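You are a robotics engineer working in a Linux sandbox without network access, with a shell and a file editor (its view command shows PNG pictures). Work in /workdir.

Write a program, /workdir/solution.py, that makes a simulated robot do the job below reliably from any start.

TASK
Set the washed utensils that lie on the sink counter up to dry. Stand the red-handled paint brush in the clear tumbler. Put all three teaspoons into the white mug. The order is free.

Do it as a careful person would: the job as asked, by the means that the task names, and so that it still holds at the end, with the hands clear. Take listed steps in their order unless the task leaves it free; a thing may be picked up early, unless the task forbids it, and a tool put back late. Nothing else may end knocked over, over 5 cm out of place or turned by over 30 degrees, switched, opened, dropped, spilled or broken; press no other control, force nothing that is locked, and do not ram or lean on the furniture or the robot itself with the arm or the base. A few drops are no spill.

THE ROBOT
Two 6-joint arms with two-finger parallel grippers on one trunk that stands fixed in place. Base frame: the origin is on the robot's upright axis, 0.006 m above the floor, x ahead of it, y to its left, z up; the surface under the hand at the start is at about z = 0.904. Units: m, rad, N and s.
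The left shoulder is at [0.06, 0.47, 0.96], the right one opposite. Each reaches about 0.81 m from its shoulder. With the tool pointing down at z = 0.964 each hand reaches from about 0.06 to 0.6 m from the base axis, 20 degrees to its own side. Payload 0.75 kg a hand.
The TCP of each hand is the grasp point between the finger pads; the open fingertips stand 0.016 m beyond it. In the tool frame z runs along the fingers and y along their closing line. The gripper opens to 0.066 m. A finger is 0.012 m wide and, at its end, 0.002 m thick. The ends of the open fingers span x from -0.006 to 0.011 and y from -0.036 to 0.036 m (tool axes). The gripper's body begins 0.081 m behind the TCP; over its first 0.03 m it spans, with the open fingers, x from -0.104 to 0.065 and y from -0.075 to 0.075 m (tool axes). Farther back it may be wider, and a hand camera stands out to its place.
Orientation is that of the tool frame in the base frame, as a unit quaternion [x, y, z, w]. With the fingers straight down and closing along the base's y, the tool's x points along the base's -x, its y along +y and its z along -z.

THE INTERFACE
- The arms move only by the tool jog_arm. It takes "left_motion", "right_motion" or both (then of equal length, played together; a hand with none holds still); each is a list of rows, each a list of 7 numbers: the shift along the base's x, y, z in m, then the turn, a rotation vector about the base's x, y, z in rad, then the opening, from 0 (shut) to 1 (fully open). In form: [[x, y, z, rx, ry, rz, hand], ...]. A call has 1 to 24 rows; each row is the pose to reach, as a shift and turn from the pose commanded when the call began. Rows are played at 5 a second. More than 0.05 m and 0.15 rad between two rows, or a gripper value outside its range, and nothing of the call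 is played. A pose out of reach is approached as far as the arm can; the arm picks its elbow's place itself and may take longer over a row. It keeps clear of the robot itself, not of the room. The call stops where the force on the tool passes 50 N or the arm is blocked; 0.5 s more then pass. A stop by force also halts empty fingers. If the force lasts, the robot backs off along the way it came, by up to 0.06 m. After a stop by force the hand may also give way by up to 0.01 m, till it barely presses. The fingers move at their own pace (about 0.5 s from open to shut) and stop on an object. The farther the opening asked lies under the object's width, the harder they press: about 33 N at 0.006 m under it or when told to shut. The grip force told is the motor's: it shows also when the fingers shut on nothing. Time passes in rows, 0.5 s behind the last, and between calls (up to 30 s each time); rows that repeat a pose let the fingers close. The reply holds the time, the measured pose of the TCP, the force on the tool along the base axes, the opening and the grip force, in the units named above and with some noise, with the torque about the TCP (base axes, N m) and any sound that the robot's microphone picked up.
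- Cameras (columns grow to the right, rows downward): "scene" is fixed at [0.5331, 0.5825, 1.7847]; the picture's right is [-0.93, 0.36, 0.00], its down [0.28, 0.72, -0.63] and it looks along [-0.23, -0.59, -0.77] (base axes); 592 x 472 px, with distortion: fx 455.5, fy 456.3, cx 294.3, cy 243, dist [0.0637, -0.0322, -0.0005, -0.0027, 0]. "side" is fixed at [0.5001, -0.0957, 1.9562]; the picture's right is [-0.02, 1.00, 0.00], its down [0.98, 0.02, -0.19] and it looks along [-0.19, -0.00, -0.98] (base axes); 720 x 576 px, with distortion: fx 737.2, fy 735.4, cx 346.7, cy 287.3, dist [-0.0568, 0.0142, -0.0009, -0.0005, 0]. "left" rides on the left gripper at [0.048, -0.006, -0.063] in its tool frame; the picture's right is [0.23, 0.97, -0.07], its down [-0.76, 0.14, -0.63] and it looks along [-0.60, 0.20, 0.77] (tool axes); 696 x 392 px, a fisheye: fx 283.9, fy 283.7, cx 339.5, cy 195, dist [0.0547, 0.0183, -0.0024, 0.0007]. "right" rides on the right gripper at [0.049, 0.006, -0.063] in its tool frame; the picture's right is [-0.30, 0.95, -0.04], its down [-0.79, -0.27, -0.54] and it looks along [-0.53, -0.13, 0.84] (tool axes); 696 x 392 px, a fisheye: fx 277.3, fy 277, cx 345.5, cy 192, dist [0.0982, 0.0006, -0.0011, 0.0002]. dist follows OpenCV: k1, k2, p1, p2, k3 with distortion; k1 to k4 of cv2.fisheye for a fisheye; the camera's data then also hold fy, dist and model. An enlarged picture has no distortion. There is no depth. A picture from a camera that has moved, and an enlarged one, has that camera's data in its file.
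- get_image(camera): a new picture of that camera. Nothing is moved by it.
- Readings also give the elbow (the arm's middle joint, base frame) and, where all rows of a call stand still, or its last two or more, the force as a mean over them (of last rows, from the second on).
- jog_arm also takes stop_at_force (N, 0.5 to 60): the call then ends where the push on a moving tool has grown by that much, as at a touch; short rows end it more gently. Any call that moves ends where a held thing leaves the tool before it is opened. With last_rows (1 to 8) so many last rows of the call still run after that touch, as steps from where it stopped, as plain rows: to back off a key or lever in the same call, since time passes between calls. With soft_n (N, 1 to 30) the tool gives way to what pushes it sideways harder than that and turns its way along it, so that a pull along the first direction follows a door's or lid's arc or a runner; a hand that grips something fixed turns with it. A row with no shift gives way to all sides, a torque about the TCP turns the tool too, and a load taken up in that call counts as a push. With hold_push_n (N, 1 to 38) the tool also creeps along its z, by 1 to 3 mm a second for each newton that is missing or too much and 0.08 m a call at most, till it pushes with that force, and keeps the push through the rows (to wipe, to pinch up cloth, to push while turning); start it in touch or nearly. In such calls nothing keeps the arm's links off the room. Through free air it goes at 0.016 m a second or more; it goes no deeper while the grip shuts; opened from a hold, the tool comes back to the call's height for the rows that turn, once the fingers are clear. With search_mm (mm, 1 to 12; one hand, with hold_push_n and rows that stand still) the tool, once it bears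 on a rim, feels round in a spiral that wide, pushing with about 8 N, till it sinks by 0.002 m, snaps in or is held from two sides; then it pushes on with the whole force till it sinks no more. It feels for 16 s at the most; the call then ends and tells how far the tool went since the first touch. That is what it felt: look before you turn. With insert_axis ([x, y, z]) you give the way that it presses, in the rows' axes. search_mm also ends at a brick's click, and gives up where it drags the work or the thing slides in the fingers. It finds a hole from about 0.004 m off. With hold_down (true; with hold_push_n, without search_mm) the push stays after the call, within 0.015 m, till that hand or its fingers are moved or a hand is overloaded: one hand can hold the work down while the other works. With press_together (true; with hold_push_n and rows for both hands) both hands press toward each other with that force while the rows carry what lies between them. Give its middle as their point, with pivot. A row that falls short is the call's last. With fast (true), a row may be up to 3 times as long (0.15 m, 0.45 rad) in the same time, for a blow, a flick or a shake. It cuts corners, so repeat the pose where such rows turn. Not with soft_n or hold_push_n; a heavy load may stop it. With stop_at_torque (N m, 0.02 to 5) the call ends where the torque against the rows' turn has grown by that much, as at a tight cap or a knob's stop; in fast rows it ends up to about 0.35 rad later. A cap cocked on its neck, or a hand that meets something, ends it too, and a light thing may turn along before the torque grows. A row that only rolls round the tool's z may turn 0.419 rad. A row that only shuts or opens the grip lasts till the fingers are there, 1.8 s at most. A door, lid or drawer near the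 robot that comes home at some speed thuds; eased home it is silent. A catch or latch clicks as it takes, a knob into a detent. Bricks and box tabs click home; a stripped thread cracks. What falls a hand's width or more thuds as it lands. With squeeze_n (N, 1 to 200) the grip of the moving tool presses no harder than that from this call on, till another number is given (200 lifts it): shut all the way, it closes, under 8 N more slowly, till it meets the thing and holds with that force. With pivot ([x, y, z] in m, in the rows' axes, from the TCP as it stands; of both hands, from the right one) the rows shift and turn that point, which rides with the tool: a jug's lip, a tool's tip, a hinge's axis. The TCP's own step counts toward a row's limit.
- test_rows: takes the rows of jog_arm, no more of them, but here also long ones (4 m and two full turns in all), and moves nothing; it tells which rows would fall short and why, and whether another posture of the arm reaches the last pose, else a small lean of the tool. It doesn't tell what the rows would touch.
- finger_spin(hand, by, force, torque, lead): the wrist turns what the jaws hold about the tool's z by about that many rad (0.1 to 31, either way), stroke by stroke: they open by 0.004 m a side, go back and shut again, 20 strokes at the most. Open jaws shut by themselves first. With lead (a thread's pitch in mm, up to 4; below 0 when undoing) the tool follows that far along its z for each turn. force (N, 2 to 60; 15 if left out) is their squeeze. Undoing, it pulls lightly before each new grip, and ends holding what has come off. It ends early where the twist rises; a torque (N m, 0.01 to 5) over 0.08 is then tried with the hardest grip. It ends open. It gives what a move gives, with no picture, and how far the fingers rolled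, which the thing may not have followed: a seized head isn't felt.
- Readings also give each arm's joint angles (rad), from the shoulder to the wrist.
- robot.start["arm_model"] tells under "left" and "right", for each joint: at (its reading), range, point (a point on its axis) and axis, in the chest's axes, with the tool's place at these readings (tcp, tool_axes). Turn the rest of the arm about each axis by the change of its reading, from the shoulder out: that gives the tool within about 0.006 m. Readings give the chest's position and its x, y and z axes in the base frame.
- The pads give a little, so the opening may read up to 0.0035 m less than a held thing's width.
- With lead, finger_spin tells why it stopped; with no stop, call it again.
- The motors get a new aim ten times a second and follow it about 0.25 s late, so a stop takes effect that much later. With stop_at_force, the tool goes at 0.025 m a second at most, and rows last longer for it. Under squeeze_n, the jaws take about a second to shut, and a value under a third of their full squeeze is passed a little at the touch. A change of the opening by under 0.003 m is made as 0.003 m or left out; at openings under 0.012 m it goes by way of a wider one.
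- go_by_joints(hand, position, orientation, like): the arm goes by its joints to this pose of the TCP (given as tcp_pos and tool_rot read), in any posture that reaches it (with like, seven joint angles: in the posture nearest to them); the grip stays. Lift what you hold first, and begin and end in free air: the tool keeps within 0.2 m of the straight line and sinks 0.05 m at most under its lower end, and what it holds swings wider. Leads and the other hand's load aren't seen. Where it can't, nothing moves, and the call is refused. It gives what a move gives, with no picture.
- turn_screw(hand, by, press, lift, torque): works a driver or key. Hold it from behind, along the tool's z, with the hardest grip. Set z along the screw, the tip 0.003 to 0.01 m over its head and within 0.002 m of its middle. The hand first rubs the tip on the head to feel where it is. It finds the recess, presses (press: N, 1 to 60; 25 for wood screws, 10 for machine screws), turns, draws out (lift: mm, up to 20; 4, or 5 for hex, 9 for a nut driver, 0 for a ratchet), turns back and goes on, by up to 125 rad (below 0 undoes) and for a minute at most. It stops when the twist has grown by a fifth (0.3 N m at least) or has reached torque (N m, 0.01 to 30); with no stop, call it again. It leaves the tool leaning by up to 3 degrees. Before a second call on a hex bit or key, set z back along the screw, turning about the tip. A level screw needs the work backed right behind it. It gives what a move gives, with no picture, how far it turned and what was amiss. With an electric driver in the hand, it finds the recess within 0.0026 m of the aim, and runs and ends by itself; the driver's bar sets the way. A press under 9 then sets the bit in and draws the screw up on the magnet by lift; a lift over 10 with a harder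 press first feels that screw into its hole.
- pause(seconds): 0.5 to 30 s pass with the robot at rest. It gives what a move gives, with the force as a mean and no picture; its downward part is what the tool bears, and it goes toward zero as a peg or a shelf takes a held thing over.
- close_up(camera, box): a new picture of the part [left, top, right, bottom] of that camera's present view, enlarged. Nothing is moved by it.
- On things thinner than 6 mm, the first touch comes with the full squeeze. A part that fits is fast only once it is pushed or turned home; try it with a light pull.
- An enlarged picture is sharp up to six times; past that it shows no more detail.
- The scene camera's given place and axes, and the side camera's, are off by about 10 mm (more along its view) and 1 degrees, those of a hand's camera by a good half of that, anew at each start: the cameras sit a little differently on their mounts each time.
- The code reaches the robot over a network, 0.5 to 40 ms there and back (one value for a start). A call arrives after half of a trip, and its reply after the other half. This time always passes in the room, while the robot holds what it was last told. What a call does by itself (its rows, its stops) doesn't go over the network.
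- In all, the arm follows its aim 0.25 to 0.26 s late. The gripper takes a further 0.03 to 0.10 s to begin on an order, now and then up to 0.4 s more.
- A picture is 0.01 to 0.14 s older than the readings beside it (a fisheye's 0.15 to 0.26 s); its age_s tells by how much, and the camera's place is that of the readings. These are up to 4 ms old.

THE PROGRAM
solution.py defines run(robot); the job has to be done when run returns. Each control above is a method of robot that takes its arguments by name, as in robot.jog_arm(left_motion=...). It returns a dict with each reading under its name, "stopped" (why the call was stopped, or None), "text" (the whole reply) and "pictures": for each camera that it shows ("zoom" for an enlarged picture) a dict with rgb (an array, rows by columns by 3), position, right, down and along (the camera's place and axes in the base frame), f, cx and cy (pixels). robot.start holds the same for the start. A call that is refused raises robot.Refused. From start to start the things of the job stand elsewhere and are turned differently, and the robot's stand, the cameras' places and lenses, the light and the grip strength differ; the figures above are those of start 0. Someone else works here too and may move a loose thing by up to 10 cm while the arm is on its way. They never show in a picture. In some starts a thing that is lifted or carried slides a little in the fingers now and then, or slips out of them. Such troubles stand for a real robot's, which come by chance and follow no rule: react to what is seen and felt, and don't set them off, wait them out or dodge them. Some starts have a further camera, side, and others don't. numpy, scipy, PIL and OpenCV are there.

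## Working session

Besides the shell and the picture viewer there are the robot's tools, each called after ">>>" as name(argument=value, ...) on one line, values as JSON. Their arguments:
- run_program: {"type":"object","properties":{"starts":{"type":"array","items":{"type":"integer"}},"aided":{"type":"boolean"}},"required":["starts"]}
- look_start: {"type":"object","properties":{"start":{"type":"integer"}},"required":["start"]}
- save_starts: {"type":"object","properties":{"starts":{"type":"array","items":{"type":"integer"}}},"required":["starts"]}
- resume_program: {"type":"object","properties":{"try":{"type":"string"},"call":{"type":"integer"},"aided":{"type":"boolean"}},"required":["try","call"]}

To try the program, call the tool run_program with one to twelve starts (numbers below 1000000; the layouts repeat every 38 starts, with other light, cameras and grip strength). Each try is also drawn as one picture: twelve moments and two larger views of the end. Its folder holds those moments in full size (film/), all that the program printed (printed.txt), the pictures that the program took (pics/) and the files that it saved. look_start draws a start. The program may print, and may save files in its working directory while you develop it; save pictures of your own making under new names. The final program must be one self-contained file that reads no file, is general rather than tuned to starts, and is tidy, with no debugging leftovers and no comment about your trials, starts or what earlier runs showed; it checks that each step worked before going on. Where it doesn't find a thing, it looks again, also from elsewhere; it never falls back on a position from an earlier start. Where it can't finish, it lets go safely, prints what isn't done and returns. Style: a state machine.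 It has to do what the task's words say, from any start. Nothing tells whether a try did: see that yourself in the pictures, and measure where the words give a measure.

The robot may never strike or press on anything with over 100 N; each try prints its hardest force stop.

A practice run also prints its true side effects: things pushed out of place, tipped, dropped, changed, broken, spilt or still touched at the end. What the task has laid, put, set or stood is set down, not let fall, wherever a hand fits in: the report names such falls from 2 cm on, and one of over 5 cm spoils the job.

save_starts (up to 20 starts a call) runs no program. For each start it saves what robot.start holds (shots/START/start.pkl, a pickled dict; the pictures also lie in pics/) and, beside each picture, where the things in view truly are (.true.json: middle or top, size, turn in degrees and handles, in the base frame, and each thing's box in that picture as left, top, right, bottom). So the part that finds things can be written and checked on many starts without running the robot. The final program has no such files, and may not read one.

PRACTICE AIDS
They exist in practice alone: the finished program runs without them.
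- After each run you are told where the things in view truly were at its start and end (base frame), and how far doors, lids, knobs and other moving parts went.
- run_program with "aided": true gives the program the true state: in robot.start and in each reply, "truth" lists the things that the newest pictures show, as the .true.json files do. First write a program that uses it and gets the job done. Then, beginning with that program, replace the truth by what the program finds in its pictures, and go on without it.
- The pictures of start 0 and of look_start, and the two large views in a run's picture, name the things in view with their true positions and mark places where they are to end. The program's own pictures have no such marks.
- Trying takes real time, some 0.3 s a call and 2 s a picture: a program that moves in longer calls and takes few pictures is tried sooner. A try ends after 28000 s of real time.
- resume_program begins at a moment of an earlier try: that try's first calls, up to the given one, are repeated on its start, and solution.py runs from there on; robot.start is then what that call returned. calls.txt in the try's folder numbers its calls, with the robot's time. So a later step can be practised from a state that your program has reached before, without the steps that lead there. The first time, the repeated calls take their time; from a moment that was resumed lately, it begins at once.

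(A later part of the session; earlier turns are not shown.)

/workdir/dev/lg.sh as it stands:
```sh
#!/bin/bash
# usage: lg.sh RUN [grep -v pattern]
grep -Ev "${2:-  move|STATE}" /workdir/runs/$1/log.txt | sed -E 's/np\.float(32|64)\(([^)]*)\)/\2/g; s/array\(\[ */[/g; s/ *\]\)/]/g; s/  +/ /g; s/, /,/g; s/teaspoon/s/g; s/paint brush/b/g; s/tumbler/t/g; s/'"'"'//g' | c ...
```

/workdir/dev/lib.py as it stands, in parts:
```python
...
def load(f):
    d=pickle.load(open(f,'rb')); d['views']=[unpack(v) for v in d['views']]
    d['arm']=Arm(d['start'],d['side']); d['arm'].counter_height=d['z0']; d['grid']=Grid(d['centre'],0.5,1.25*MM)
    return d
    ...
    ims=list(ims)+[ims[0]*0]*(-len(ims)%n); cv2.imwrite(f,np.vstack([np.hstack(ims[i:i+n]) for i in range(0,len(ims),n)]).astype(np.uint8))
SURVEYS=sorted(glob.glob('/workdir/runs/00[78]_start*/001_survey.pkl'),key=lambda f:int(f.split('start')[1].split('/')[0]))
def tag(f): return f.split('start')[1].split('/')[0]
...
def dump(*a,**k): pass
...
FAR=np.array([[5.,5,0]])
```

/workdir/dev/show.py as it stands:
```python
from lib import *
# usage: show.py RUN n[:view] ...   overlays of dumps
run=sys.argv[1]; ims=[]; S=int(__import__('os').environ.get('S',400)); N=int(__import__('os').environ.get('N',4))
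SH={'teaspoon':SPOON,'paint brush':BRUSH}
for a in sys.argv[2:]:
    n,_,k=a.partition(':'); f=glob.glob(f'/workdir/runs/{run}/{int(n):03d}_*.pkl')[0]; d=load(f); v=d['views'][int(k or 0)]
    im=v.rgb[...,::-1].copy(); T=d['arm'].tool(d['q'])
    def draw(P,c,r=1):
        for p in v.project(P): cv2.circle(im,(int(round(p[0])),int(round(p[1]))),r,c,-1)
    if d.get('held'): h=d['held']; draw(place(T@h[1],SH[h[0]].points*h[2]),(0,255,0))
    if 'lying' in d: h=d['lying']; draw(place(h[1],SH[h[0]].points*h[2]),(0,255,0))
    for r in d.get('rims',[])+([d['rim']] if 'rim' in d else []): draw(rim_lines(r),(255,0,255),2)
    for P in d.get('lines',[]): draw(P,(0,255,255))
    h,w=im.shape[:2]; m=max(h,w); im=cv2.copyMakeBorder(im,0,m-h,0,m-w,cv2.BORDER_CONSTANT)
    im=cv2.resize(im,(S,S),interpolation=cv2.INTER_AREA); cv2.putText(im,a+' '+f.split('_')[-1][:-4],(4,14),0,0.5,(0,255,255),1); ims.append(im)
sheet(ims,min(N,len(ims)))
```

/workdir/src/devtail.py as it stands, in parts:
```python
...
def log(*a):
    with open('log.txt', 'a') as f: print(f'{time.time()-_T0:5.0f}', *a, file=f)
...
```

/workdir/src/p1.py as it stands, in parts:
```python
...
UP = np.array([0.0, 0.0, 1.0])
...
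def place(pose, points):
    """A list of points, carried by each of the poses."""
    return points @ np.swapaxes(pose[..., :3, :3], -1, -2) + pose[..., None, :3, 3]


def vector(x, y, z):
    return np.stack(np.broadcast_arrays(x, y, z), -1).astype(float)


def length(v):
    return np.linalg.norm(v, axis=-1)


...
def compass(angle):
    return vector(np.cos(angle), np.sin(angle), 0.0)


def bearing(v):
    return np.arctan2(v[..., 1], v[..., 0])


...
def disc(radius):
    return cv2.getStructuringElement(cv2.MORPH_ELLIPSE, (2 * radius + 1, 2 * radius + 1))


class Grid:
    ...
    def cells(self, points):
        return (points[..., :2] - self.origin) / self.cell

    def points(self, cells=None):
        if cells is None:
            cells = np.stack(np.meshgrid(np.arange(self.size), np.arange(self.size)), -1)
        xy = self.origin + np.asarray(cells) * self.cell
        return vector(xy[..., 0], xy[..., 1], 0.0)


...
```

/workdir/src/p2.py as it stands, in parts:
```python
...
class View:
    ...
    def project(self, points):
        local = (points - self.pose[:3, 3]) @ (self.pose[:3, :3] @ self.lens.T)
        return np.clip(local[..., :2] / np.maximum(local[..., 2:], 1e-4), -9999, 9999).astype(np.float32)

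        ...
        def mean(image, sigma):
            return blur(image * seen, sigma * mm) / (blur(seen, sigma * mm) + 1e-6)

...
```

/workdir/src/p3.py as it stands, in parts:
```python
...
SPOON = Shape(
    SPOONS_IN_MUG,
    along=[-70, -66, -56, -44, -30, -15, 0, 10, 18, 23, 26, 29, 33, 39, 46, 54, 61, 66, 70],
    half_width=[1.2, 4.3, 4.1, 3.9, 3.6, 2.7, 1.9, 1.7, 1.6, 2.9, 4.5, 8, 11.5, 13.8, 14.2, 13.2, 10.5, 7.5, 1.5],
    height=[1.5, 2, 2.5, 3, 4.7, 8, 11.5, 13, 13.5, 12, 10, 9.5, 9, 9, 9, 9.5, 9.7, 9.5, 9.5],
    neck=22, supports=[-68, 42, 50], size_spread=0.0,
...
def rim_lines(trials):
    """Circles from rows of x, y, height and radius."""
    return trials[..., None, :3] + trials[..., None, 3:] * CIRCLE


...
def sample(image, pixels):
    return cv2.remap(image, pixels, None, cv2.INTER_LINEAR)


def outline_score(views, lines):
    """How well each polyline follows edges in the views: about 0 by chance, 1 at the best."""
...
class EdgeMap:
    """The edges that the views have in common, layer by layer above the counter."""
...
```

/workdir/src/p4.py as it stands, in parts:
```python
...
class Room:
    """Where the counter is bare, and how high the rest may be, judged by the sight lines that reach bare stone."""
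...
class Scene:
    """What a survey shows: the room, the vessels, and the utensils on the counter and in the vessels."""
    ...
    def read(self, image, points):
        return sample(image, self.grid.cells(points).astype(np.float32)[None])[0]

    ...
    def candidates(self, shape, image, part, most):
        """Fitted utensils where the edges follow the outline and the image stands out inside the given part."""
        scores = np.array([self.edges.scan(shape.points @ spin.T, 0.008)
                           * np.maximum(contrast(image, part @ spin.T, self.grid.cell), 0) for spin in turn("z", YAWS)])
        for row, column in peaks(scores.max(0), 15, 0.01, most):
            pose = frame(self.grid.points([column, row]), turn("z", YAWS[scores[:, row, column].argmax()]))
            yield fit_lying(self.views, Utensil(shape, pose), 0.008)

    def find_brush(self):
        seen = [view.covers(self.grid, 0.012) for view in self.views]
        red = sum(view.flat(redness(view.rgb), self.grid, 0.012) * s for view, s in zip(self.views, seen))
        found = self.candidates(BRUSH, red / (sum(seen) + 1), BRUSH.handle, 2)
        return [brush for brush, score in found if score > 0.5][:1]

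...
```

>>> run_program(starts=[26,1,2,3], aided=true)

```text
start 26: the program ran to its end; ended at 550 s after 343 calls; force stops 0; side effects: none; picture: runs/013_start26/film.png
truly, at the start (base frame, m): teaspoon middle [0.398, -0.134, 0.912], turned -86.0 degrees; transfer-wrapped mug middle [0.472, 0.025, 0.952], turned -26.0 degrees; teaspoon middle [0.477, -0.13, 0.912], turned -89.0 degrees; teaspoon middle [0.594, -0.168, 0.912], turned 104.0 degrees; paint brush middle [0.317, -0.139, 0.912], turned -85.0 degrees; tumbler middle [0.443, -0.289, 0.948], turned 100.0 degrees; tall steel canister lid middle [0.62, -0.373, 1.186], turned 173.0 degrees; tall steel canister middle [0.62, -0.373, 1.051], turned 173.0 degrees; tap spout middle [0.711, 0.605, 1.177], turned to 0.0 degrees (shut 0.0, open 60.0)
truly, at the end (base frame, m): teaspoon middle [0.464, 0.045, 0.972], turned -120.0 degrees; transfer-wrapped mug middle [0.472, 0.022, 0.952], turned -23.0 degrees; teaspoon middle [0.458, 0.036, 0.969], turned 179.0 degrees; teaspoon middle [0.464, 0.03, 0.967], turned -142.0 degrees; paint brush middle [0.459, -0.319, 1.002], turned -61.0 degrees; tumbler middle [0.443, -0.29, 0.948], turned 99.0 degrees; tall steel canister lid middle [0.62, -0.373, 1.186], turned 173.0 degrees; tall steel canister middle [0.62, -0.373, 1.051], turned 173.0 degrees; tap spout middle [0.711, 0.605, 1.177], turned to 0.0 degrees (shut 0.0, open 60.0); paper towel roll middle [0.437, -0.597, 1.337], turned -179.0 degrees
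truly, parts that move: tap spout turns from 0 (shut) to 60 (open) degrees: 0 at the start, 0 to 0 on the way, 0 at the end; spoon drawer slides from 0 (shut) to 351 (open) mm: 39.7 at the start, 39.7 to 39.7 on the way, 39.7 at the end; microwave door turns from 0 (shut) to 100 (open) degrees: 0 at the start, 0 to 0 on the way, 0 at the end; microwave turntable turns from 0 (shut) to 90 (open) degrees: 0 at the start, 0 to 0 on the way, 0 at the end
Done.
loc sur IN cho app gra rec sur MOVE cho app gra rec sur IN cho app gra car aim car aim car aim ins rel sur cho app sur IN cho fin
real time 1245 cpu 120

start 1: the program ran to its end; ended at 490 s after 327 calls; force stops 0; side effects: blank mug was pushed out of place; picture: runs/013_start1/film.png
truly, at the start (base frame, m): teaspoon middle [0.514, -0.042, 0.922], turned -75.0 degrees; transfer-wrapped mug middle [0.573, 0.099, 0.962], turned 26.0 degrees; teaspoon middle [0.587, -0.114, 0.922], turned -82.0 degrees; teaspoon middle [0.693, -0.098, 0.922], turned 94.0 degrees; paint brush middle [0.476, -0.157, 0.924], turned 103.0 degrees; tumbler middle [0.61, -0.297, 0.96], turned -165.0 degrees
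truly, at the end (base frame, m): teaspoon middle [0.521, -0.122, 0.979], turned -93.0 degrees; transfer-wrapped mug middle [0.515, -0.114, 0.962], turned 68.0 degrees; teaspoon middle [0.515, -0.127, 0.977], turned -134.0 degrees; teaspoon middle [0.693, -0.098, 0.922], turned 94.0 degrees; paint brush middle [0.645, -0.298, 1.018], turned 1.0 degrees; tumbler middle [0.61, -0.296, 0.96], turned -165.0 degrees; tall steel canister lid middle [0.777, -0.315, 1.187], turned -118.0 degrees; tall steel canister middle [0.777, -0.315, 1.056], turned -118.0 degrees; paper towel roll middle [0.583, -0.547, 1.345], turned -175.0 degrees; microwave door middle [0.526, -0.671, 1.066], turned to 0.0 degrees (shut 0.0, open 100.0); chalkboard sign middle [0.856, -0.097, 1.086], turned -111.0 degrees; spoon drawer middle [0.519, -0.151, 0.76], slid to 0.067 (shut 0.0, open 0.351)
truly, parts that move: spoon drawer slides from 0 (shut) to 351 (open) mm: 67 at the start, 67 to 67 on the way, 67 at the end; microwave door turns from 0 (shut) to 100 (open) degrees: 0 at the start, 0 to 0 on the way, 0 at the end; microwave turntable turns from 0 (shut) to 90 (open) degrees: 0 at the start, 0 to 0 on the way, 0 at the end
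Not done: 1 x teaspoon not in the mug
loc sur MOVE IN MOVE cho app gra car aim ins rec sur car aim car aim ins rel sur IN cho sur cho sur cho sur cho fin
real time 1192 cpu 107

start 2: the program ran to its end; ended at 411 s after 265 calls; force stops 0; side effects: none; picture: runs/013_start2/film.png
truly, at the start (base frame, m): teaspoon middle [0.442, -0.118, 0.917], turned -82.0 degrees; transfer-wrapped mug middle [0.506, -0.255, 0.957], turned 152.0 degrees; teaspoon middle [0.507, -0.125, 0.917], turned -104.0 degrees; teaspoon middle [0.581, -0.097, 0.917], turned -110.0 degrees; paint brush middle [0.389, -0.109, 0.918], turned -93.0 degrees; tumbler middle [0.471, 0.002, 0.955], turned -88.0 degrees; paper towel roll middle [0.439, -0.557, 1.344], turned 177.0 degrees
truly, at the end (base frame, m): teaspoon middle [0.523, -0.273, 0.973], turned 95.0 degrees; transfer-wrapped mug middle [0.504, -0.259, 0.957], turned 153.0 degrees; teaspoon middle [0.532, -0.273, 0.972], turned -157.0 degrees; teaspoon middle [0.52, -0.279, 0.973], turned 136.0 degrees; paint brush middle [0.491, 0.031, 1.012], turned 58.0 degrees; tumbler middle [0.472, 0.002, 0.955], turned -88.0 degrees; paper towel roll middle [0.439, -0.557, 1.344], turned 177.0 degrees
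truly, parts that move: spoon drawer slides from 0 (shut) to 351 (open) mm: 0 at the start, 0 to 0 on the way, 0 at the end; microwave door turns from 0 (shut) to 100 (open) degrees: 0 at the start, 0 to 0 on the way, 0 at the end; microwave turntable turns from 0 (shut) to 90 (open) degrees: 0 at the start, 0 to 0 on the way, 0 at the end
Done.
loc sur MOVE IN MOVE IN IN IN cho fin
real time 981 cpu 98

start 3: the program ran to its end; ended at 379 s after 230 calls; force stops 0; side effects: none; picture: runs/013_start3/film.png
truly, at the start (base frame, m): teaspoon middle [0.447, 0.647, 0.908], turned -58.0 degrees; transfer-wrapped mug middle [0.638, 0.493, 0.948], turned -7.0 degrees; teaspoon middle [0.449, 0.741, 0.908], turned 115.0 degrees; teaspoon middle [0.537, 0.705, 0.908], turned -39.0 degrees; paint brush middle [0.42, 0.538, 0.91], turned -44.0 degrees; tumbler middle [0.312, 0.722, 0.946], turned 27.0 degrees
truly, at the end (base frame, m): teaspoon middle [0.617, 0.484, 0.965], turned 87.0 degrees; transfer-wrapped mug middle [0.638, 0.493, 0.948], turned -7.0 degrees; teaspoon middle [0.628, 0.49, 0.963], turned -173.0 degrees; teaspoon middle [0.62, 0.49, 0.963], turned 107.0 degrees; paint brush middle [0.341, 0.742, 1.004], turned 36.0 degrees; tumbler middle [0.312, 0.722, 0.946], turned 27.0 degrees
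truly, parts that move: spoon drawer slides from 0 (shut) to 351 (open) mm: 0 at the start, 0 to 0 on the way, 0 at the end; microwave door turns from 0 (shut) to 100 (open) degrees: 0 at the start, 0 to 0 on the way, 0 at the end; microwave turntable turns from 0 (shut) to 90 (open) degrees: 0 at the start, 0 to 0 on the way, 0 at the end
Done.
loc sur cho app gra car aim car aim ins rel sur IN cho app gra car aim car aim ins rel sur cho app gra car aim car aim ins rel sur cho fin
real time 821 cpu 82
```

```bash
cd /workdir; grep -n "STATE INSERT" runs/013_start1/log.txt | head -3; W=150 dev/lg.sh 013_start1 "xxxx" | awk '/STATE AIM/{n++} n==2' | head -36; W=150 dev/lg.sh 013_start1 | grep -E "NOPLAN|NOROUTE"; cat runs/013_start*/log.txt | grep " spoons " | awk '{$1="";$2="";print}' | tr -d ' ' | tr '\n' ' '
```

```text
69:  267 STATE INSERT 80
145:  550 STATE INSERT 162
176:  744 STATE INSERT 198
 547 STATE AIM 159
 550 held 15 0.63 open 6.5 tip [ 1. 1. -3.] roll 4
 550 rim mug scene 0.75 [ 2. -0.]
 550 STATE INSERT 162
 553 move 163 t 243.0 to [0.542 0.098 0.187] err [-2.4 1. -1.8] dq [ 3 -7 20 10 -13 -8] s 1.0 F [-11.1,-11.3,-1.4]
 559 move 164 t 244.9 to [0.545 0.101 0.137] err [ 0.5 -1.1 -1.6] dq [ 0 -6 16 -9 -12 8] s 1.0 F [-22.7,-23.0,-6.4]
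 564 move 165 t 246.8 to [0.546 0.103 0.111] err [ 1.3 -1.1 -0.1] dq [-3 3 -9 3 9 -1] s 1.0 F [-20.6,-20.8,-4.0]
 568 bottom 16 0.0065 [ 1. -1. -0.]
 568 rim mug right 0.15 [-7. -3.]
 568 STATE RECOVER 168
 579 move 169 t 251.4 to [0.527 0.079 0.082] err [ 2.8 -2. 11.1] dq [ -1 -29 32 -16 -33 18] s 1.0 F [-12.3,-14.5,-0.9]
 584 held 17 0.35 open 6.6 tip [-3. -1. 10.] roll 6
 584 STATE SURVEY 172
 610 move 177 t 258.0 to [ 0.485 -0.273 0.231] err [4.5 0.5 5.1] dq [ 9 68 -124 -33 99 11] s -1.0 F [11.7,7.3,3.3]
 623 move 179 t 262.0 to [0.328 0.02 0.209] err [-1.8 2.6 0.8] dq [ 2 17 -37 8 15 -22] s 1.0 F [-6.9,-26.0,-13.4]
 640 move 181 t 266.9 to [ 0.551 -0.336 0.235] err [-4.2 -3.1 -4.4] dq [-13 -29 59 24 -32 12] s 1.0 F [-18.4,-4.6,-11.7]
 652 move 183 t 270.1 to [ 0.442 -0.378 0.245] err [ 1.3 -2.9 3.4] dq [ -1 -21 21 -14 -35 8] s -1.0 F [15.1,2.7,8.8]
 662 move 185 t 273.3 to [ 0.481 -0.155 0.23 ] err [-3.2 -0.6 -5.1] dq [ 5 -10 29 -9 -2 7] s 1.0 F [-21.3,-11.5,-16.1]
 670 move 187 t 275.6 to [ 0.448 -0.1 0.237] err [1.3 5.5 0.1] dq [ 7 22 -32 -5 12 4] s -1.0 F [15.5,17.0,9.5]
 679 move 189 t 278.2 to [ 0.473 -0.069 0.194] err [-1.4 -1.4 0.2] dq [ 6 -9 11 -20 -5 19] s 1.0 F [-10.1,-7.7,-4.4]
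 686 spoons [(1.28,0.0)] 0.98
 688 survey 18 [(s,[0.685,-0.085])] [s] [(jar,[0.75,0.06]),(mug,[0.5 ,-0.12]),(t,[0.605,-0.284]),(mug,[0.543,0.103])]
 688 STATE CARRY 190
 688 carry (2.2,[-0.239,0.174,-0.955])
 720 move 191 t 289.6 to [ 0.507 -0.126 0.21 ] err [ 1.3 -1.4 -5.3] dq [ -8 -9 17 29 -12 -21] s 1.0 F [2.4,1.0,4.3]
 1020 NOPLAN 28
 1075 NOPLAN 30
 1133 NOPLAN 32
 1191 NOPLAN 34
 1192 NOROUTE 35
[(1.44,0.0),(1.34,0.0),(1.35,0.0)]0.91 [(1.36,0.0),(1.3,0.0)]0.93 [(1.28,0.0)]0.98 [(1.26,0.0)]1.05 [(1.3,0.0)]0.97 [(1.34,0.0)]1.02 [(1.3,0.0)]1.06 [(1.21,0.0)]1.12 [(1.34,0.0),(1.44,0.0),(1.39,0.0)]1.07 [(1.39,0.0),(1.43,0.0)]1.2 [(1.37,0.0)]1.08 []1.06 []0.81 [(1.4,0.0),(1.28,0.0),(1.43,0.0)]0.9 [(1.45,0.0),(1.27,0.0)]0.94 [(1.33,0.0),(1.26,0.0)]1.06 [(1.46,0.0),(1.35,0.0)]1.05 [(1.36,0.0)]1.34 []1.33 []0.57 []0 [(1.31,0.0),(1.24,0.0),(1.35,0.0)]0.97 [(1.35,0.0),(1.31,0.0)]0.92 []0.87 [(1.24,0.0)]0.95 []0.92 
```

```bash
cd /workdir && cat > dev/rims.py <<'E'
import glob,sys,collections
D=collections.defaultdict(list)
for f in sorted(glob.glob(f'/workdir/runs/{sys.argv[1]}_start*/log.txt')):
    for l in open(f):
        w=l.split()
        if w[1] in('hover','held','bottom'): st=w[1]; n=w[2]
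        if w[1]=='rim': D[st,w[2],'hand' if w[3] in('left','right') else 'fixed'].append((float(w[4]),f.split('start')[1].split('/')[0]+':'+n))
for k in sorted(D): v=sorted(D[k]); print(k,len(v),'median',v[len(v)//2][0],*[f'{a}@{b}' for a,b in v[:4]])
E
python3 dev/rims.py 013; W=120 dev/lg.sh 013_start26 "  move|STATE| rim |spoons|survey" | head -48; cd dev; S=330 N=5 python3 show.py 013_start1 16 16:1 17 17:1
```

```text
('bottom', 'mug', 'fixed') 14 median 0.75 0.62@26:26 0.65@26:26 0.67@3:23 0.7@2:21
('bottom', 'mug', 'hand') 11 median 0.6 0.11@1:8 0.15@1:16 0.42@2:21 0.54@26:26
('bottom', 'tumbler', 'fixed') 2 median 0.88 0.71@3:17 0.88@2:26
('held', 'mug', 'fixed') 22 median 0.75 0.64@2:20 0.66@26:23 0.67@26:25 0.67@3:22
('held', 'mug', 'hand') 1 median 0.69 0.69@3:5
('held', 'tumbler', 'fixed') 6 median 0.77 0.69@3:15 0.7@3:16 0.74@26:32 0.77@2:25
('hover', 'jar', 'fixed') 24 median 0.93 0.6@3:19 0.76@3:2 0.83@26:10 0.83@26:13
('hover', 'jar', 'hand') 3 median 0.7 0.11@3:19 0.7@26:10 0.89@2:18
('hover', 'mug', 'fixed') 27 median 0.86 0.72@26:30 0.74@2:23 0.76@2:23 0.8@1:23
('hover', 'mug', 'hand') 2 median 0.7 0.01@26:10 0.7@1:23
('hover', 'tumbler', 'fixed') 30 median 0.83 0.65@3:19 0.68@1:2 0.75@1:5 0.76@1:13
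('hover', 'tumbler', 'hand') 2 median 0.67 0.14@2:2 0.67@2:18
 105 plans [(4.1,-23/20/7,None),(4.9,8/-0/0,-23/30/0),(4.9,8/-0/0,-23/30/0)]
 141 hover 2 0.72 [-0.2 -1.3]
 155 shut 6.3 18.3 tip 0.5 off [ 0.3 -0.1 -0.4]
 164 held 3 0.62 open 6.3 tip [-1. 3. -1.] roll -11
 164 carry (2.3,[-0.198,-0.22 ,-0.955])
 175 held 4 0.66 open 6.3 tip [1. 0. 5.] roll -12
 189 bottom 5 0.0063 [1. 1. 5.]
 244 plans [(4.1,8/-0/0,-23/20/0),(4.4,-30/-0/7,None),(5.8,9/10/-14,-23/20/0)]
 270 hover 7 0.70 [-0.6 0.4]
 288 shut 0.3 18.8 tip -0.1 off [-0.9 2.3 0. ]
 294 held 8 0.37 open 0.0 tip [ 2. -14. -4.] roll 81
 358 plans [(5.8,9/10/-14,-23/20/0),(8.4,-30/-0/7,None),(8.6,7/-10/7,-23/20/0)]
 394 hover 10 0.81 [0.1 1.5]
 411 shut 4.3 18.4 tip 0.8 off [-0.3 0.4 -1. ]
 419 held 11 0.40 open 4.3 tip [4. 2. 0.] roll -18
 434 held 12 0.66 open 4.3 tip [ 1. 2. -2.] roll -25
 463 laid 0.77 [ 1.1 -2.2]
 467 plans [(2.0,-23/20/0,None),(8.5,10/20/0,-23/20/0),(8.7,-30/-0/7,None)]
 500 hover 13 0.72 [-0.5 1.9]
 524 shut 5.9 19.8 tip 0.2 off [ 1.9 -0.1 0.5]
 530 CALL 149 jog_arm stopped in row 7 (right hand): the held thing left the tool; the commanded pose is now the measure
 537 held 14 0.45 open 0.0 tip [20. 5. -6.] roll 7
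 617 plans [(6.4,-23/20/0,None),(8.8,-30/-0/7,None),(12.3,7/-10/0,-23/20/0)]
 673 hover 16 0.75 [ 0.4 -0.2]
 695 shut 6.3 25.4 tip 0.6 off [ 0.3 0.2 -0.6]
 704 held 17 0.66 open 6.3 tip [ 1. -0. -2.] roll 9
 704 carry (0.4,[-0.239,-0.174,-0.955])
 721 held 18 0.65 open 6.3 tip [-0. -1. -1.] roll 0
 741 bottom 19 0.0063 [-2. 1. 4.]
 809 plans [(8.1,-22/-0/7,None),(8.3,7/-10/0,-23/20/0)]
 831 hover 21 0.67 [-1.2 2.8]
 845 shut 6.3 28.9 tip -0.2 off [-2.2 1.8 -0.1]
 852 held 22 0.60 open 6.3 tip [ 6. -2. -1.] roll 6
 852 carry (0.7,[-0.296,0. ,-0.955])
 868 held 23 0.64 open 6.3 tip [-0. 1. 8.] roll 9
 868 carry (0.7,[-0.091,-0.281,-0.955])
 887 held 24 0.63 open 6.3 tip [-1. 1. 9.] roll 9
 887 carry (0.6,[-0.296,-0. ,-0.955])
 910 held 25 0.65 open 6.3 tip [-0. -1. 4.] roll 13
 934 bottom 26 0.0063 [-0. 1. 2.]
 999 plans [(0.6,28/-20/0,None),(2.6,28/0/0,28/-20/0)]
 1024 hover 28 0.41 [ 1.6 -3.9]
 1078 plans [(1.6,28/0/0,None),(2.7,-28/0/0,28/-20/0)]
 1111 hover 30 0.71 [ 0. -0.2]
 1138 shut 46.9 19.5 tip 0.5 off [-2.2 -2.3 -0.5]
 1144 held 31 0.73 open 46.9 tip [3. 2. 7.] roll -7
 1144 carry (0.2,[0.231,-0.4 ,0.887])
 1156 held 32 0.47 open 46.9 tip [-1. 3. -5.] roll 0
```

View /tmp/a.jpg

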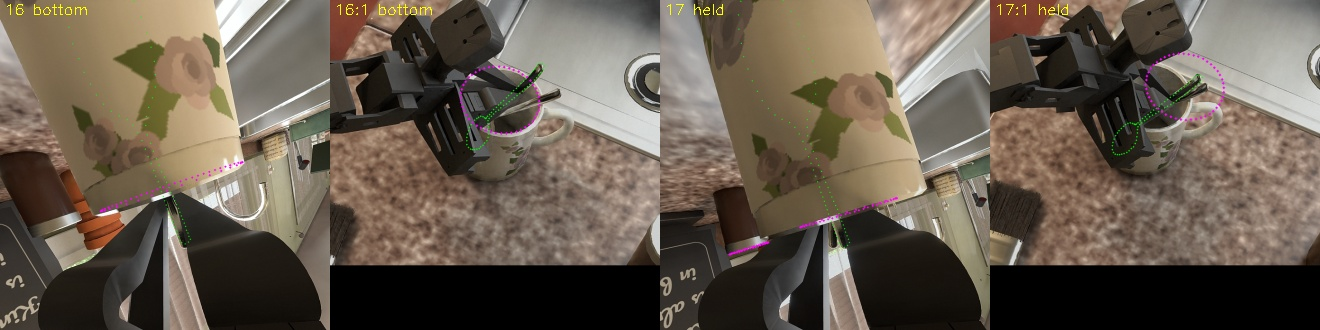

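```bash
cd /workdir/dev; S=380 N=4 python3 show.py 013_start26 8 8:1 11 11:1 14 14:1 28 32
```

```text
(no output)
```

View /tmp/a.jpg

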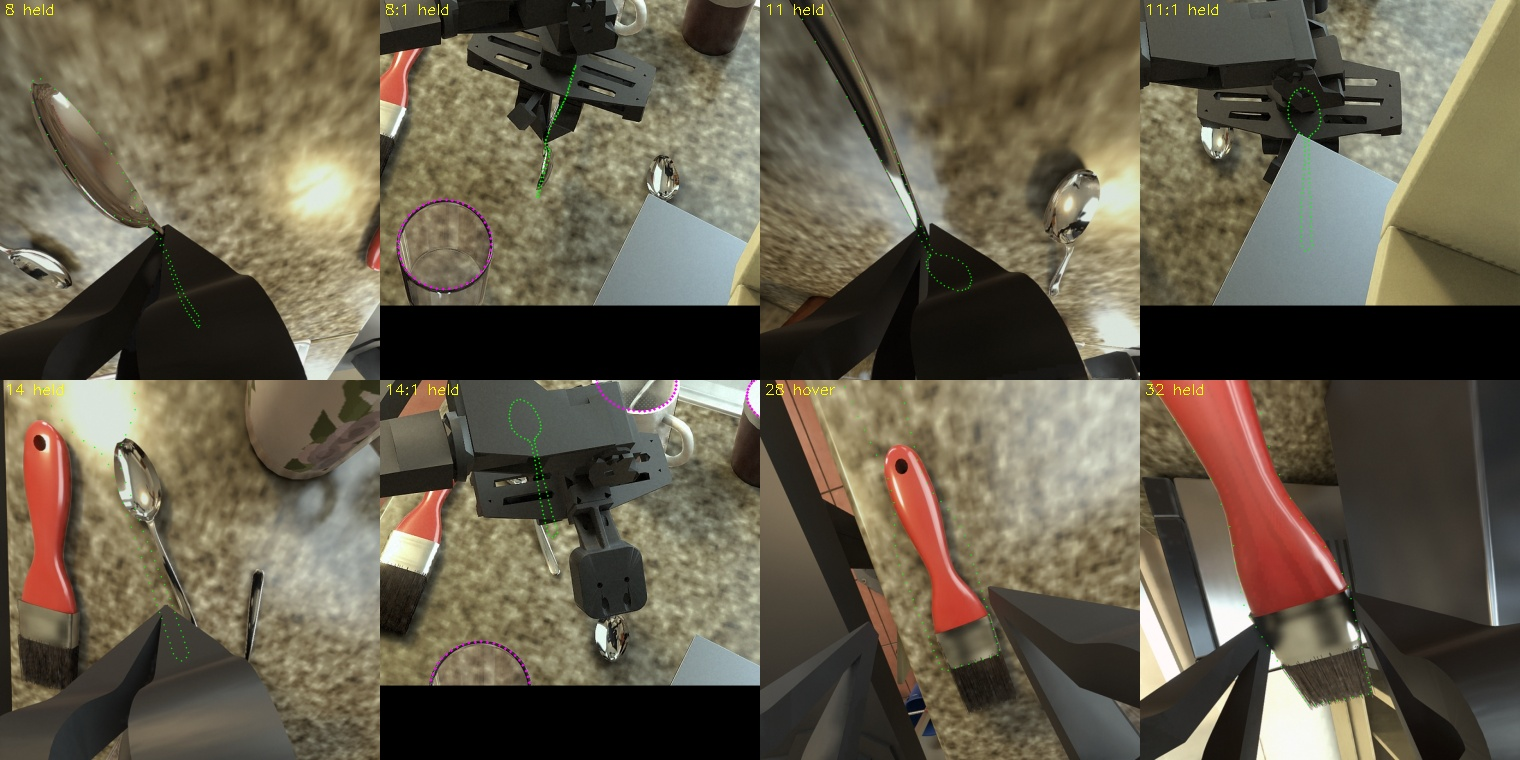

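```bash
cd /workdir; W=60 dev/lg.sh 013_start26 | grep survey; cd dev; python3 - <<'E'
from lib import *
d=load(glob.glob('/workdir/runs/013_start26/028_*')[0]); print(d['lying'][1][:3,3],d['lying'][2],[t['centre'] for t in d['truth'] if 'brush' in t['name']], d['values'][:13])
for n in (1,6,9,15,20,27,29):
    d=load(glob.glob(f'/workdir/runs/013_start26/{n:03d}_*')[0]); P=d['lines'][0]; print(n,len(d['views']),P[0],P[40],(d['values'][:13]*1e3).round())
E
S=380 N=4 python3 show.py 013_start26 28:1 28:2 27:0 27:1
```

```text
 85 survey 1 [(b,[0.327,-0.133]),(s,[0.487,-0.125]),(s,[0.40
 239 survey 6 [(b,[0.327,-0.135]),(s,[0.487,-0.126]),(s,[0.6
 354 survey 9 [(b,[0.327,-0.135]),(s,[0.505,-0.124]),(s,[0.6
 613 survey 15 [(b,[0.327,-0.134]),(s,[0.411,-0.076]),(s,[0.
 807 survey 20 [(b,[0.327,-0.135]),(s,[0.505,-0.124])] [s,s]
 998 survey 27 [(b,[0.327,-0.135])] [s,s,s] [(jar,[0.593,0.0
 1077 survey 29 [(b,[0.338,-0.197])] [s,s] [(jar,[0.592,0.06
 1225 survey 34 [] [s,s,b] [(jar,[0.593,0.068]),(mug,[0.465,
[ 0.329 -0.139  0.   ] 1.0872523641290102 [[0.328, -0.203, 0.912]] [ 0.     0.     0.003 -0.002  0.021 -0.061 -0.01   0.004 -0.003  0.002  0.     0.002  0.001]
1 13 [ 0.318 -0.03   0.012] [ 0.335 -0.236  0.011] [  1.   0.   3.  -2.  22. -62.  -8.   4.  -3.   1.  -1.   2.   1.]
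6 10 [ 0.319 -0.03   0.012] [ 0.336 -0.239  0.011] [  1.   0.   2.  -3.  21. -61.  -9.   4.  -3.   1.  -0.   2.   1.]
9 10 [ 0.319 -0.03   0.012] [ 0.336 -0.239  0.011] [  1.   0.   3.  -2.  21. -61.  -9.   4.  -3.   1.  -0.   2.   1.]
15 10 [ 0.319 -0.031  0.012] [ 0.335 -0.238  0.011] [  1.   0.   3.  -2.  21. -61.  -9.   4.  -3.   1.   0.   2.   1.]
20 10 [ 0.318 -0.032  0.012] [ 0.336 -0.239  0.011] [  1.   0.   3.  -2.  21. -61. -10.   4.  -2.   1.   0.   3.   1.]
27 10 [ 0.319 -0.032  0.012] [ 0.336 -0.239  0.011] [  0.   0.   3.  -2.  21. -61. -10.   4.  -3.   2.   0.   2.   1.]
29 10 [ 0.326 -0.095  0.012] [ 0.351 -0.299  0.011] [  0.   0.   3.  -2.  21. -61. -10.   4.  -2.   1.   0.   2.   1.]
```

View /tmp/a.jpg

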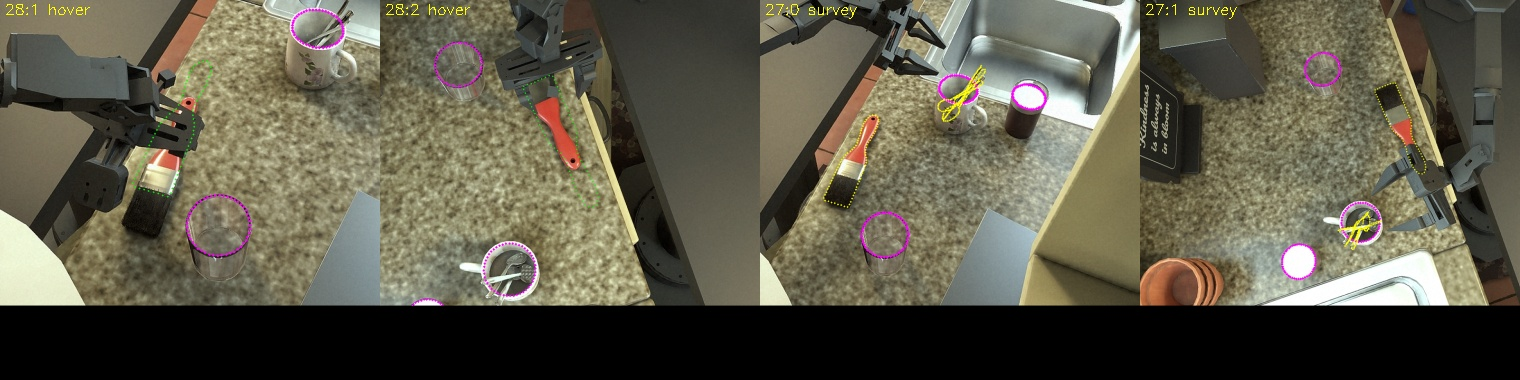

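```bash
cd /workdir; ls shots | sort -n | tr '\n' ' '; cd dev; cat > t14.py <<'E'
from lib import *
def sides(view,trials):
    to=view.pose[:3,3]-trials[:,:3]; a=np.arccos(np.minimum(trials[:,3]/length(to[:,:2]),1))
    return [(trials[:,:3]+(trials[:,3:]+0.002)*compass(bearing(to)+s*a))[:,None]-np.linspace(0.005,0.06,15)[:,None]*UP for s in(1,-1)]
for f in sorted(glob.glob('/workdir/runs/013*/*bottom.pkl')):
    d=load(f); v=d['views'][0]; r=d['rim']; rng=np.random.default_rng(0); o=[]
    for sh in ([0,0],[0.04,0],[-0.04,0],[0,0.04],[0,-0.04]):
        T=r+[*sh,0,0]+rng.uniform(-1,1,(300,4))*[0.005,0.005,0,0.001]
        o.append((sum(outline_score([v],L) for L in sides(v,T))/2).max())
    print(tag(f),f[-14:-11],f'h{(v.pose[2,3]-r[2])*1e3:.0f}',np.array(o).round(2),[round(float(sample(w.clear,w.project(rim_lines(r))[None]).mean()),2) for w in d['views']])
E
python3 t14.py
```

```text
0 1 2 3 4 5 6 7 8 9 10 11 12 13 14 15 16 17 18 19 20 21 22 23 24 25 26 27 28 29 30 31 32 33 34 35 36 37 38 39 1 008 h-8 [0.48 0.25 0.38 0.35 0.09] [1.0, 0.76, 0.66]
1 016 h-2 [0.46 0.32 0.09 0.01 0.07] [1.0, 0.59, 0.45]
1 021 h11 [ 0.58 -0.06  0.06  0.43  0.18] [0.99, 0.49, 0.69]
1 026 h43 [0.   0.51 0.   0.   0.12] [0.45, 0.51, 0.0]
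2 008 h33 [0.53 0.22 0.   0.2  0.21] [0.54, 0.61, 0.65]
2 016 h26 [0.63 0.34 0.15 0.   0.09] [0.8, 0.84, 0.38]
2 021 h-0 [0.5  0.45 0.17 0.   0.27] [1.0, 0.83, 0.75]
2 026 h76 [0.   0.26 0.   0.   0.  ] [0.35, 0.74, 0.11]
26 005 h14 [ 0.6   0.31  0.09 -0.03  0.05] [0.88, 0.39, 0.71]
26 019 h22 [0.58 0.44 0.08 0.15 0.1 ] [1.0, 0.51, 0.69]
26 026 h13 [0.38 0.16 0.   0.27 0.12] [1.0, 0.7, 0.78]
26 033 h47 [0.   0.08 0.13 0.   0.22] [0.41, 0.57, 0.0]
3 006 h38 [0.86 0.18 0.14 0.15 0.08] [0.8, 0.1, 0.46]
3 011 h7 [0.82 0.13 0.18 0.14 0.16] [1.0, 0.53, 0.8]
3 017 h80 [0.   0.34 0.02 0.48 0.  ] [0.55, 0.76, 0.09]
3 023 h-3 [0.76 0.18 0.29 0.39 0.39] [1.0, 0.57, 0.84]
```

```bash
cd /workdir; python3 - <<'E'
import json,glob,pickle
for s in (0,38,1,39):
    T={}
    for f in glob.glob(f'shots/{s}/**/*.true.json',recursive=True):
        j=json.load(open(f)); j=j if isinstance(j,list) else j.get('things',j)
        for t in j:
            if any(k in t['name'] for k in('teaspoon','mug','tumbler','brush')): T[tuple(t['centre'])]=t['name'][-5:]
    print(s,sorted((v,k) for k,v in T.items()))
E
```

```text
0 [('brush', (0.518, -0.153, 0.912)), ('d mug', (0.421, 0.075, 0.951)), ('mbler', (0.443, -0.298, 0.947)), ('spoon', (0.31, -0.02, 0.911)), ('spoon', (0.373, -0.113, 0.911)), ('spoon', (0.432, -0.105, 0.911))]
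38 [('brush', (0.518, -0.153, 0.912)), ('d mug', (0.421, 0.075, 0.951)), ('mbler', (0.443, -0.298, 0.947)), ('spoon', (0.31, -0.02, 0.911)), ('spoon', (0.373, -0.113, 0.911)), ('spoon', (0.432, -0.105, 0.911))]
1 [('brush', (0.476, -0.157, 0.924)), ('d mug', (0.573, 0.099, 0.962)), ('mbler', (0.61, -0.297, 0.96)), ('spoon', (0.514, -0.042, 0.922)), ('spoon', (0.587, -0.114, 0.922)), ('spoon', (0.693, -0.098, 0.922))]
39 [('brush', (0.476, -0.157, 0.924)), ('d mug', (0.573, 0.099, 0.962)), ('mbler', (0.61, -0.297, 0.96)), ('spoon', (0.514, -0.042, 0.922)), ('spoon', (0.587, -0.114, 0.922)), ('spoon', (0.693, -0.098, 0.922))]
```

```bash
cd /workdir/dev; cat > t15.py <<'E'
from lib import *
import os
fs=sorted(glob.glob('/workdir/runs/013*/*survey.pkl')+glob.glob('/workdir/runs/009*/*survey.pkl')+SURVEYS)[int(sys.argv[1])::2]; out=[]
for f in fs:
    d=load(f); V=d['views']; S=Scene.__new__(Scene); S.views=V; S.room=R=Room(V,d['grid'],d['arm'].shoulder,FAR); S.grid=R.fine; S.edges=EdgeMap(V,S.grid)
    S.stone=np.clip(np.sort(R.agreement,0)[-3:].mean(0),0,1); S.lying=S.find_brush()
    filled=cv2.morphologyEx(S.stone,cv2.MORPH_CLOSE,disc(7)); gaps=(filled-S.stone)*np.clip(4*filled-2,0,1)
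    for b in S.lying: cv2.fillPoly(gaps,[np.round(S.grid.cells(b.points)).astype(np.int32)],0.0)
    beside=SPOON.points+np.sign(SPOON.points)*[0,0.012,0]; C=[]
    for u,sc in S.candidates(SPOON,gaps,SPOON.points,12):
        bowl=outline_score(V,place(u.pose,SPOON.head)[None])[0]; sides=min(S.read(S.stone,place(u.pose,h)).mean() for h in np.array_split(beside,2))
        inb=S.read(S.stone,place(u.pose,vector(np.linspace(.035,.06,8),0,0))).mean(); inh=S.read(S.stone,place(u.pose,vector(np.linspace(-.065,-.02,12),0,0))).mean()
        q=[outline_score(V,u.points[None,a:b])[0] for a,b in((0,24),(24,41),(40,57),(56,81))]
        C.append((sc+bowl+sides/2,sc,bowl,sides,inb,inh,min(q[0],q[3]),min(q[1],q[2]),u))
    keep=[]
    for c in sorted(C,key=lambda c:-c[0]):
        if min([np.median(cKDTree(o.points).query(c[-1].points)[0]) for o in S.lying+keep],default=1)>0.012: keep.append(c[-1]); out.append((f[14:].replace('_survey.pkl',''),*c[:-1],*c[-1].pose[:2,3]))
pickle.dump(out,open(f'/tmp/c{sys.argv[1]}.pkl','wb'))
E
export OMP_NUM_THREADS=1; python3 t15.py 0 & python3 t15.py 1; wait; python3 - <<'E'
import pickle,numpy as np
np.set_printoptions(precision=2,suppress=True,linewidth=200)
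C=sorted(pickle.load(open('/tmp/c0.pkl','rb'))+pickle.load(open('/tmp/c1.pkl','rb')),key=lambda c:-c[1]); A=np.array([c[1:] for c in C])
print('rating score bowl sides inbowl inhandle minhandle minbowl'); T=A[A[:,0]>1.27]; print(len(T),T.min(0),T.max(0))
for c in C:
    if 0.93<c[1]<1.27: print(c[0],np.array(c[1:]))
E
```

```text
rating score bowl sides inbowl inhandle minhandle minbowl
94 [ 1.27  0.48  0.32  0.65  0.13  0.28  0.52  0.17  0.3  -0.39] [1.48 0.63 0.5  0.91 0.58 0.91 0.8  0.45 0.69 0.74]
009_start0/033 [ 1.27  0.54  0.33  0.79  0.22  0.77  0.7   0.3   0.43 -0.09]
007_start3/001 [1.26 0.54 0.3  0.84 0.22 0.87 0.7  0.28 0.54 0.7 ]
013_start1/022 [ 1.26  0.54  0.37  0.69  0.62  0.62  0.61  0.23  0.69 -0.09]
013_start26/009 [ 1.26  0.52  0.38  0.72  0.56  0.55  0.62  0.27  0.61 -0.16]
009_start21/040 [ 1.25  0.49  0.4   0.71  0.37  0.7   0.55  0.22  0.65 -0.23]
013_start3/018 [1.24 0.53 0.32 0.78 0.23 0.81 0.65 0.24 0.54 0.7 ]
013_start3/001 [1.24 0.51 0.3  0.85 0.14 0.8  0.67 0.25 0.54 0.7 ]
008_start36/001 [ 1.23  0.5   0.31  0.85  0.55  0.66  0.61  0.13  0.58 -0.23]
008_start1/001 [ 1.22  0.52  0.33  0.73  0.3   0.7   0.64  0.14  0.68 -0.08]
009_start26/013 [ 1.21  0.49  0.37  0.7   0.4   0.45  0.58  0.22  0.6  -0.16]
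009_start26/016 [1.21 0.6  0.32 0.58 0.32 0.72 0.72 0.12 0.83 0.2 ]
008_start26/001 [ 1.21  0.47  0.37  0.74  0.49  0.66  0.55  0.18  0.61 -0.16]
013_start1/033 [ 1.21  0.54  0.34  0.66  0.28  0.49  0.67  0.16  0.69 -0.08]
013_start2/009 [1.2  0.51 0.36 0.65 0.15 0.85 0.6  0.32 0.58 0.17]
013_start26/027 [1.17 0.43 0.48 0.52 0.6  0.23 0.42 0.27 0.82 0.2 ]
009_start26/031 [ 1.17  0.47  0.37  0.64  0.39  0.72  0.55  0.17  0.6  -0.16]
008_start8/001 [ 1.17  0.44  0.35  0.74  0.45  0.73  0.48  0.14  0.68 -0.27]
013_start1/033 [1.12 0.49 0.3  0.66 0.7  0.83 0.51 0.21 0.43 0.16]
013_start2/009 [1.09 0.45 0.37 0.55 0.25 0.77 0.49 0.32 0.52 0.18]
009_start26/001 [1.09 0.49 0.16 0.89 0.75 0.9  0.69 0.18 0.35 0.21]
009_start26/058 [1.08 0.51 0.32 0.51 0.44 0.74 0.59 0.08 0.84 0.19]
013_start2/017 [1.08 0.43 0.39 0.54 0.22 0.65 0.28 0.31 0.59 0.17]
013_start2/009 [1.08 0.48 0.34 0.51 0.66 0.9  0.57 0.31 0.49 0.16]
008_start19/001 [ 1.07  0.22  0.41  0.88  0.56  0.93  0.09  0.31  0.57 -0.22]
008_start21/001 [1.07 0.55 0.11 0.82 0.6  0.5  0.64 0.03 0.38 0.17]
013_start2/001 [1.07 0.38 0.32 0.73 0.63 0.82 0.33 0.27 0.52 0.17]
009_start26/034 [ 1.07  0.49  0.32  0.52  0.87  0.89  0.57  0.33  0.74 -0.24]
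013_start2/022 [1.06 0.38 0.35 0.66 0.57 0.83 0.38 0.31 0.45 0.16]
013_start1/031 [1.06 0.43 0.29 0.67 0.4  0.27 0.49 0.13 0.42 0.24]
013_start26/009 [ 1.06  0.26  0.36  0.87  0.42  0.82  0.14  0.34  0.53 -0.22]
013_start1/022 [1.05 0.41 0.3  0.68 0.51 0.6  0.34 0.3  0.52 0.2 ]
013_start26/015 [ 1.05  0.18  0.42  0.89  0.33  0.87  0.02  0.35  0.54 -0.21]
013_start26/034 [1.04 0.52 0.12 0.81 0.66 0.87 0.74 0.17 0.35 0.21]
013_start2/022 [1.03 0.45 0.33 0.51 0.4  0.6  0.46 0.31 0.55 0.17]
013_start1/029 [ 1.02  0.45  0.25  0.65  0.92  0.88  0.58  0.2   0.81 -0.08]
013_start1/029 [ 1.02  0.43  0.22  0.72  0.67  0.88  0.49 -0.02  0.43  0.23]
009_start0/046 [1.02 0.55 0.08 0.75 0.09 0.21 0.6  0.05 0.29 0.25]
008_start19/001 [ 1.01  0.16  0.39  0.92  0.43  0.93  0.02  0.26  0.48 -0.2 ]
013_start1/022 [1.01 0.37 0.31 0.67 0.76 0.71 0.41 0.23 0.72 0.21]
008_start1/001 [1.01 0.44 0.15 0.83 0.54 0.87 0.54 0.13 0.43 0.27]
013_start1/027 [1.01 0.51 0.1  0.8  0.93 0.16 0.72 0.11 0.43 0.19]
009_start0/049 [1.01 0.48 0.2  0.65 0.35 0.49 0.55 0.17 0.29 0.27]
009_start26/016 [1.01 0.3  0.4  0.61 0.33 0.48 0.2  0.35 0.43 0.  ]
008_start19/001 [1.01 0.41 0.23 0.74 0.62 0.87 0.52 0.11 0.74 0.15]
013_start1/031 [1.01 0.39 0.35 0.54 0.28 0.53 0.36 0.33 0.7  0.22]
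008_start36/001 [1.   0.52 0.08 0.8  0.76 0.47 0.63 0.01 0.38 0.12]
009_start0/033 [1.   0.48 0.1  0.82 0.93 0.69 0.72 0.09 0.29 0.2 ]
013_start1/022 [0.99 0.43 0.41 0.3  0.64 0.16 0.44 0.4  0.9  0.3 ]
013_start26/006 [0.99 0.45 0.16 0.76 0.91 0.36 0.55 0.16 0.35 0.15]
009_start0/046 [0.99 0.52 0.3  0.33 0.55 0.85 0.65 0.25 0.68 0.25]
013_start26/027 [0.99 0.35 0.26 0.76 0.86 0.82 0.3  0.16 0.36 0.11]
008_start26/001 [0.99 0.41 0.15 0.85 0.94 0.37 0.54 0.13 0.35 0.14]
009_start21/001 [ 0.99  0.17  0.37  0.89  0.4   0.91  0.03  0.25  0.47 -0.02]
013_start1/018 [ 0.98  0.32  0.36  0.59  0.34  0.61  0.31  0.28  0.45 -0.31]
009_start26/037 [0.98 0.43 0.12 0.86 0.94 0.38 0.6  0.1  0.35 0.14]
008_start21/001 [ 0.98  0.16  0.37  0.9   0.51  0.9   0.03  0.23  0.47 -0.02]
009_start26/016 [ 0.98  0.19  0.38  0.81  0.51  0.92  0.07  0.21  0.59 -0.07]
013_start26/001 [0.97 0.5  0.09 0.77 0.82 0.52 0.59 0.04 0.35 0.2 ]
013_start1/027 [0.97 0.25 0.32 0.81 0.33 0.93 0.17 0.13 0.68 0.01]
009_start26/001 [ 0.97  0.19  0.34  0.88  0.42  0.95  0.07  0.32  0.41 -0.23]
013_start3/001 [0.97 0.17 0.37 0.86 0.32 0.93 0.03 0.16 0.42 0.82]
007_start3/001 [ 0.96  0.15  0.37  0.88  0.55  0.93 -0.01  0.16  0.42  0.83]
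013_start26/015 [0.96 0.2  0.34 0.85 0.21 0.9  0.02 0.24 0.36 0.  ]
009_start0/013 [ 0.96  0.2   0.35  0.8   0.28  0.94  0.13  0.27  0.44 -0.11]
009_start26/019 [0.96 0.46 0.12 0.74 0.87 0.35 0.65 0.07 0.35 0.14]
009_start0/013 [ 0.96  0.17  0.34  0.9   0.49  0.93  0.02  0.29  0.32 -0.19]
008_start7/001 [ 0.95  0.13  0.39  0.88  0.29  0.93 -0.01  0.28  0.56 -0.25]
013_start3/018 [0.95 0.41 0.26 0.57 0.7  0.92 0.39 0.19 0.37 0.92]
009_start0/001 [ 0.95  0.15  0.34  0.92  0.25  0.93  0.04  0.3   0.32 -0.19]
013_start2/022 [0.95 0.37 0.29 0.57 0.46 0.86 0.36 0.27 0.56 0.15]
013_start26/027 [0.95 0.45 0.2  0.6  0.55 0.74 0.61 0.16 0.76 0.21]
009_start21/016 [ 0.95  0.16  0.36  0.86  0.36  0.93  0.05  0.16  0.68 -0.14]
008_start7/001 [0.94 0.53 0.11 0.61 0.34 0.49 0.63 0.03 0.42 0.17]
013_start26/027 [0.94 0.27 0.48 0.37 0.5  0.09 0.08 0.35 0.74 0.25]
009_start0/001 [ 0.94  0.14  0.36  0.89  0.14  0.93 -0.03  0.31  0.29  0.08]
013_start26/029 [0.94 0.43 0.14 0.74 0.58 0.84 0.62 0.15 0.35 0.21]
013_start26/006 [ 0.94  0.17  0.37  0.79  0.55  0.92  0.03  0.2   0.59 -0.07]
013_start3/018 [0.94 0.26 0.33 0.7  0.56 0.85 0.11 0.32 0.45 0.99]
009_start21/041 [0.94 0.49 0.07 0.75 0.16 0.06 0.56 0.01 0.37 0.2 ]
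009_start21/028 [ 0.93  0.17  0.36  0.81  0.33  0.93  0.05  0.16  0.69 -0.14]
008_start19/001 [ 0.93  0.22  0.32  0.78  0.59  0.86  0.11  0.14  0.59 -0.22]
```

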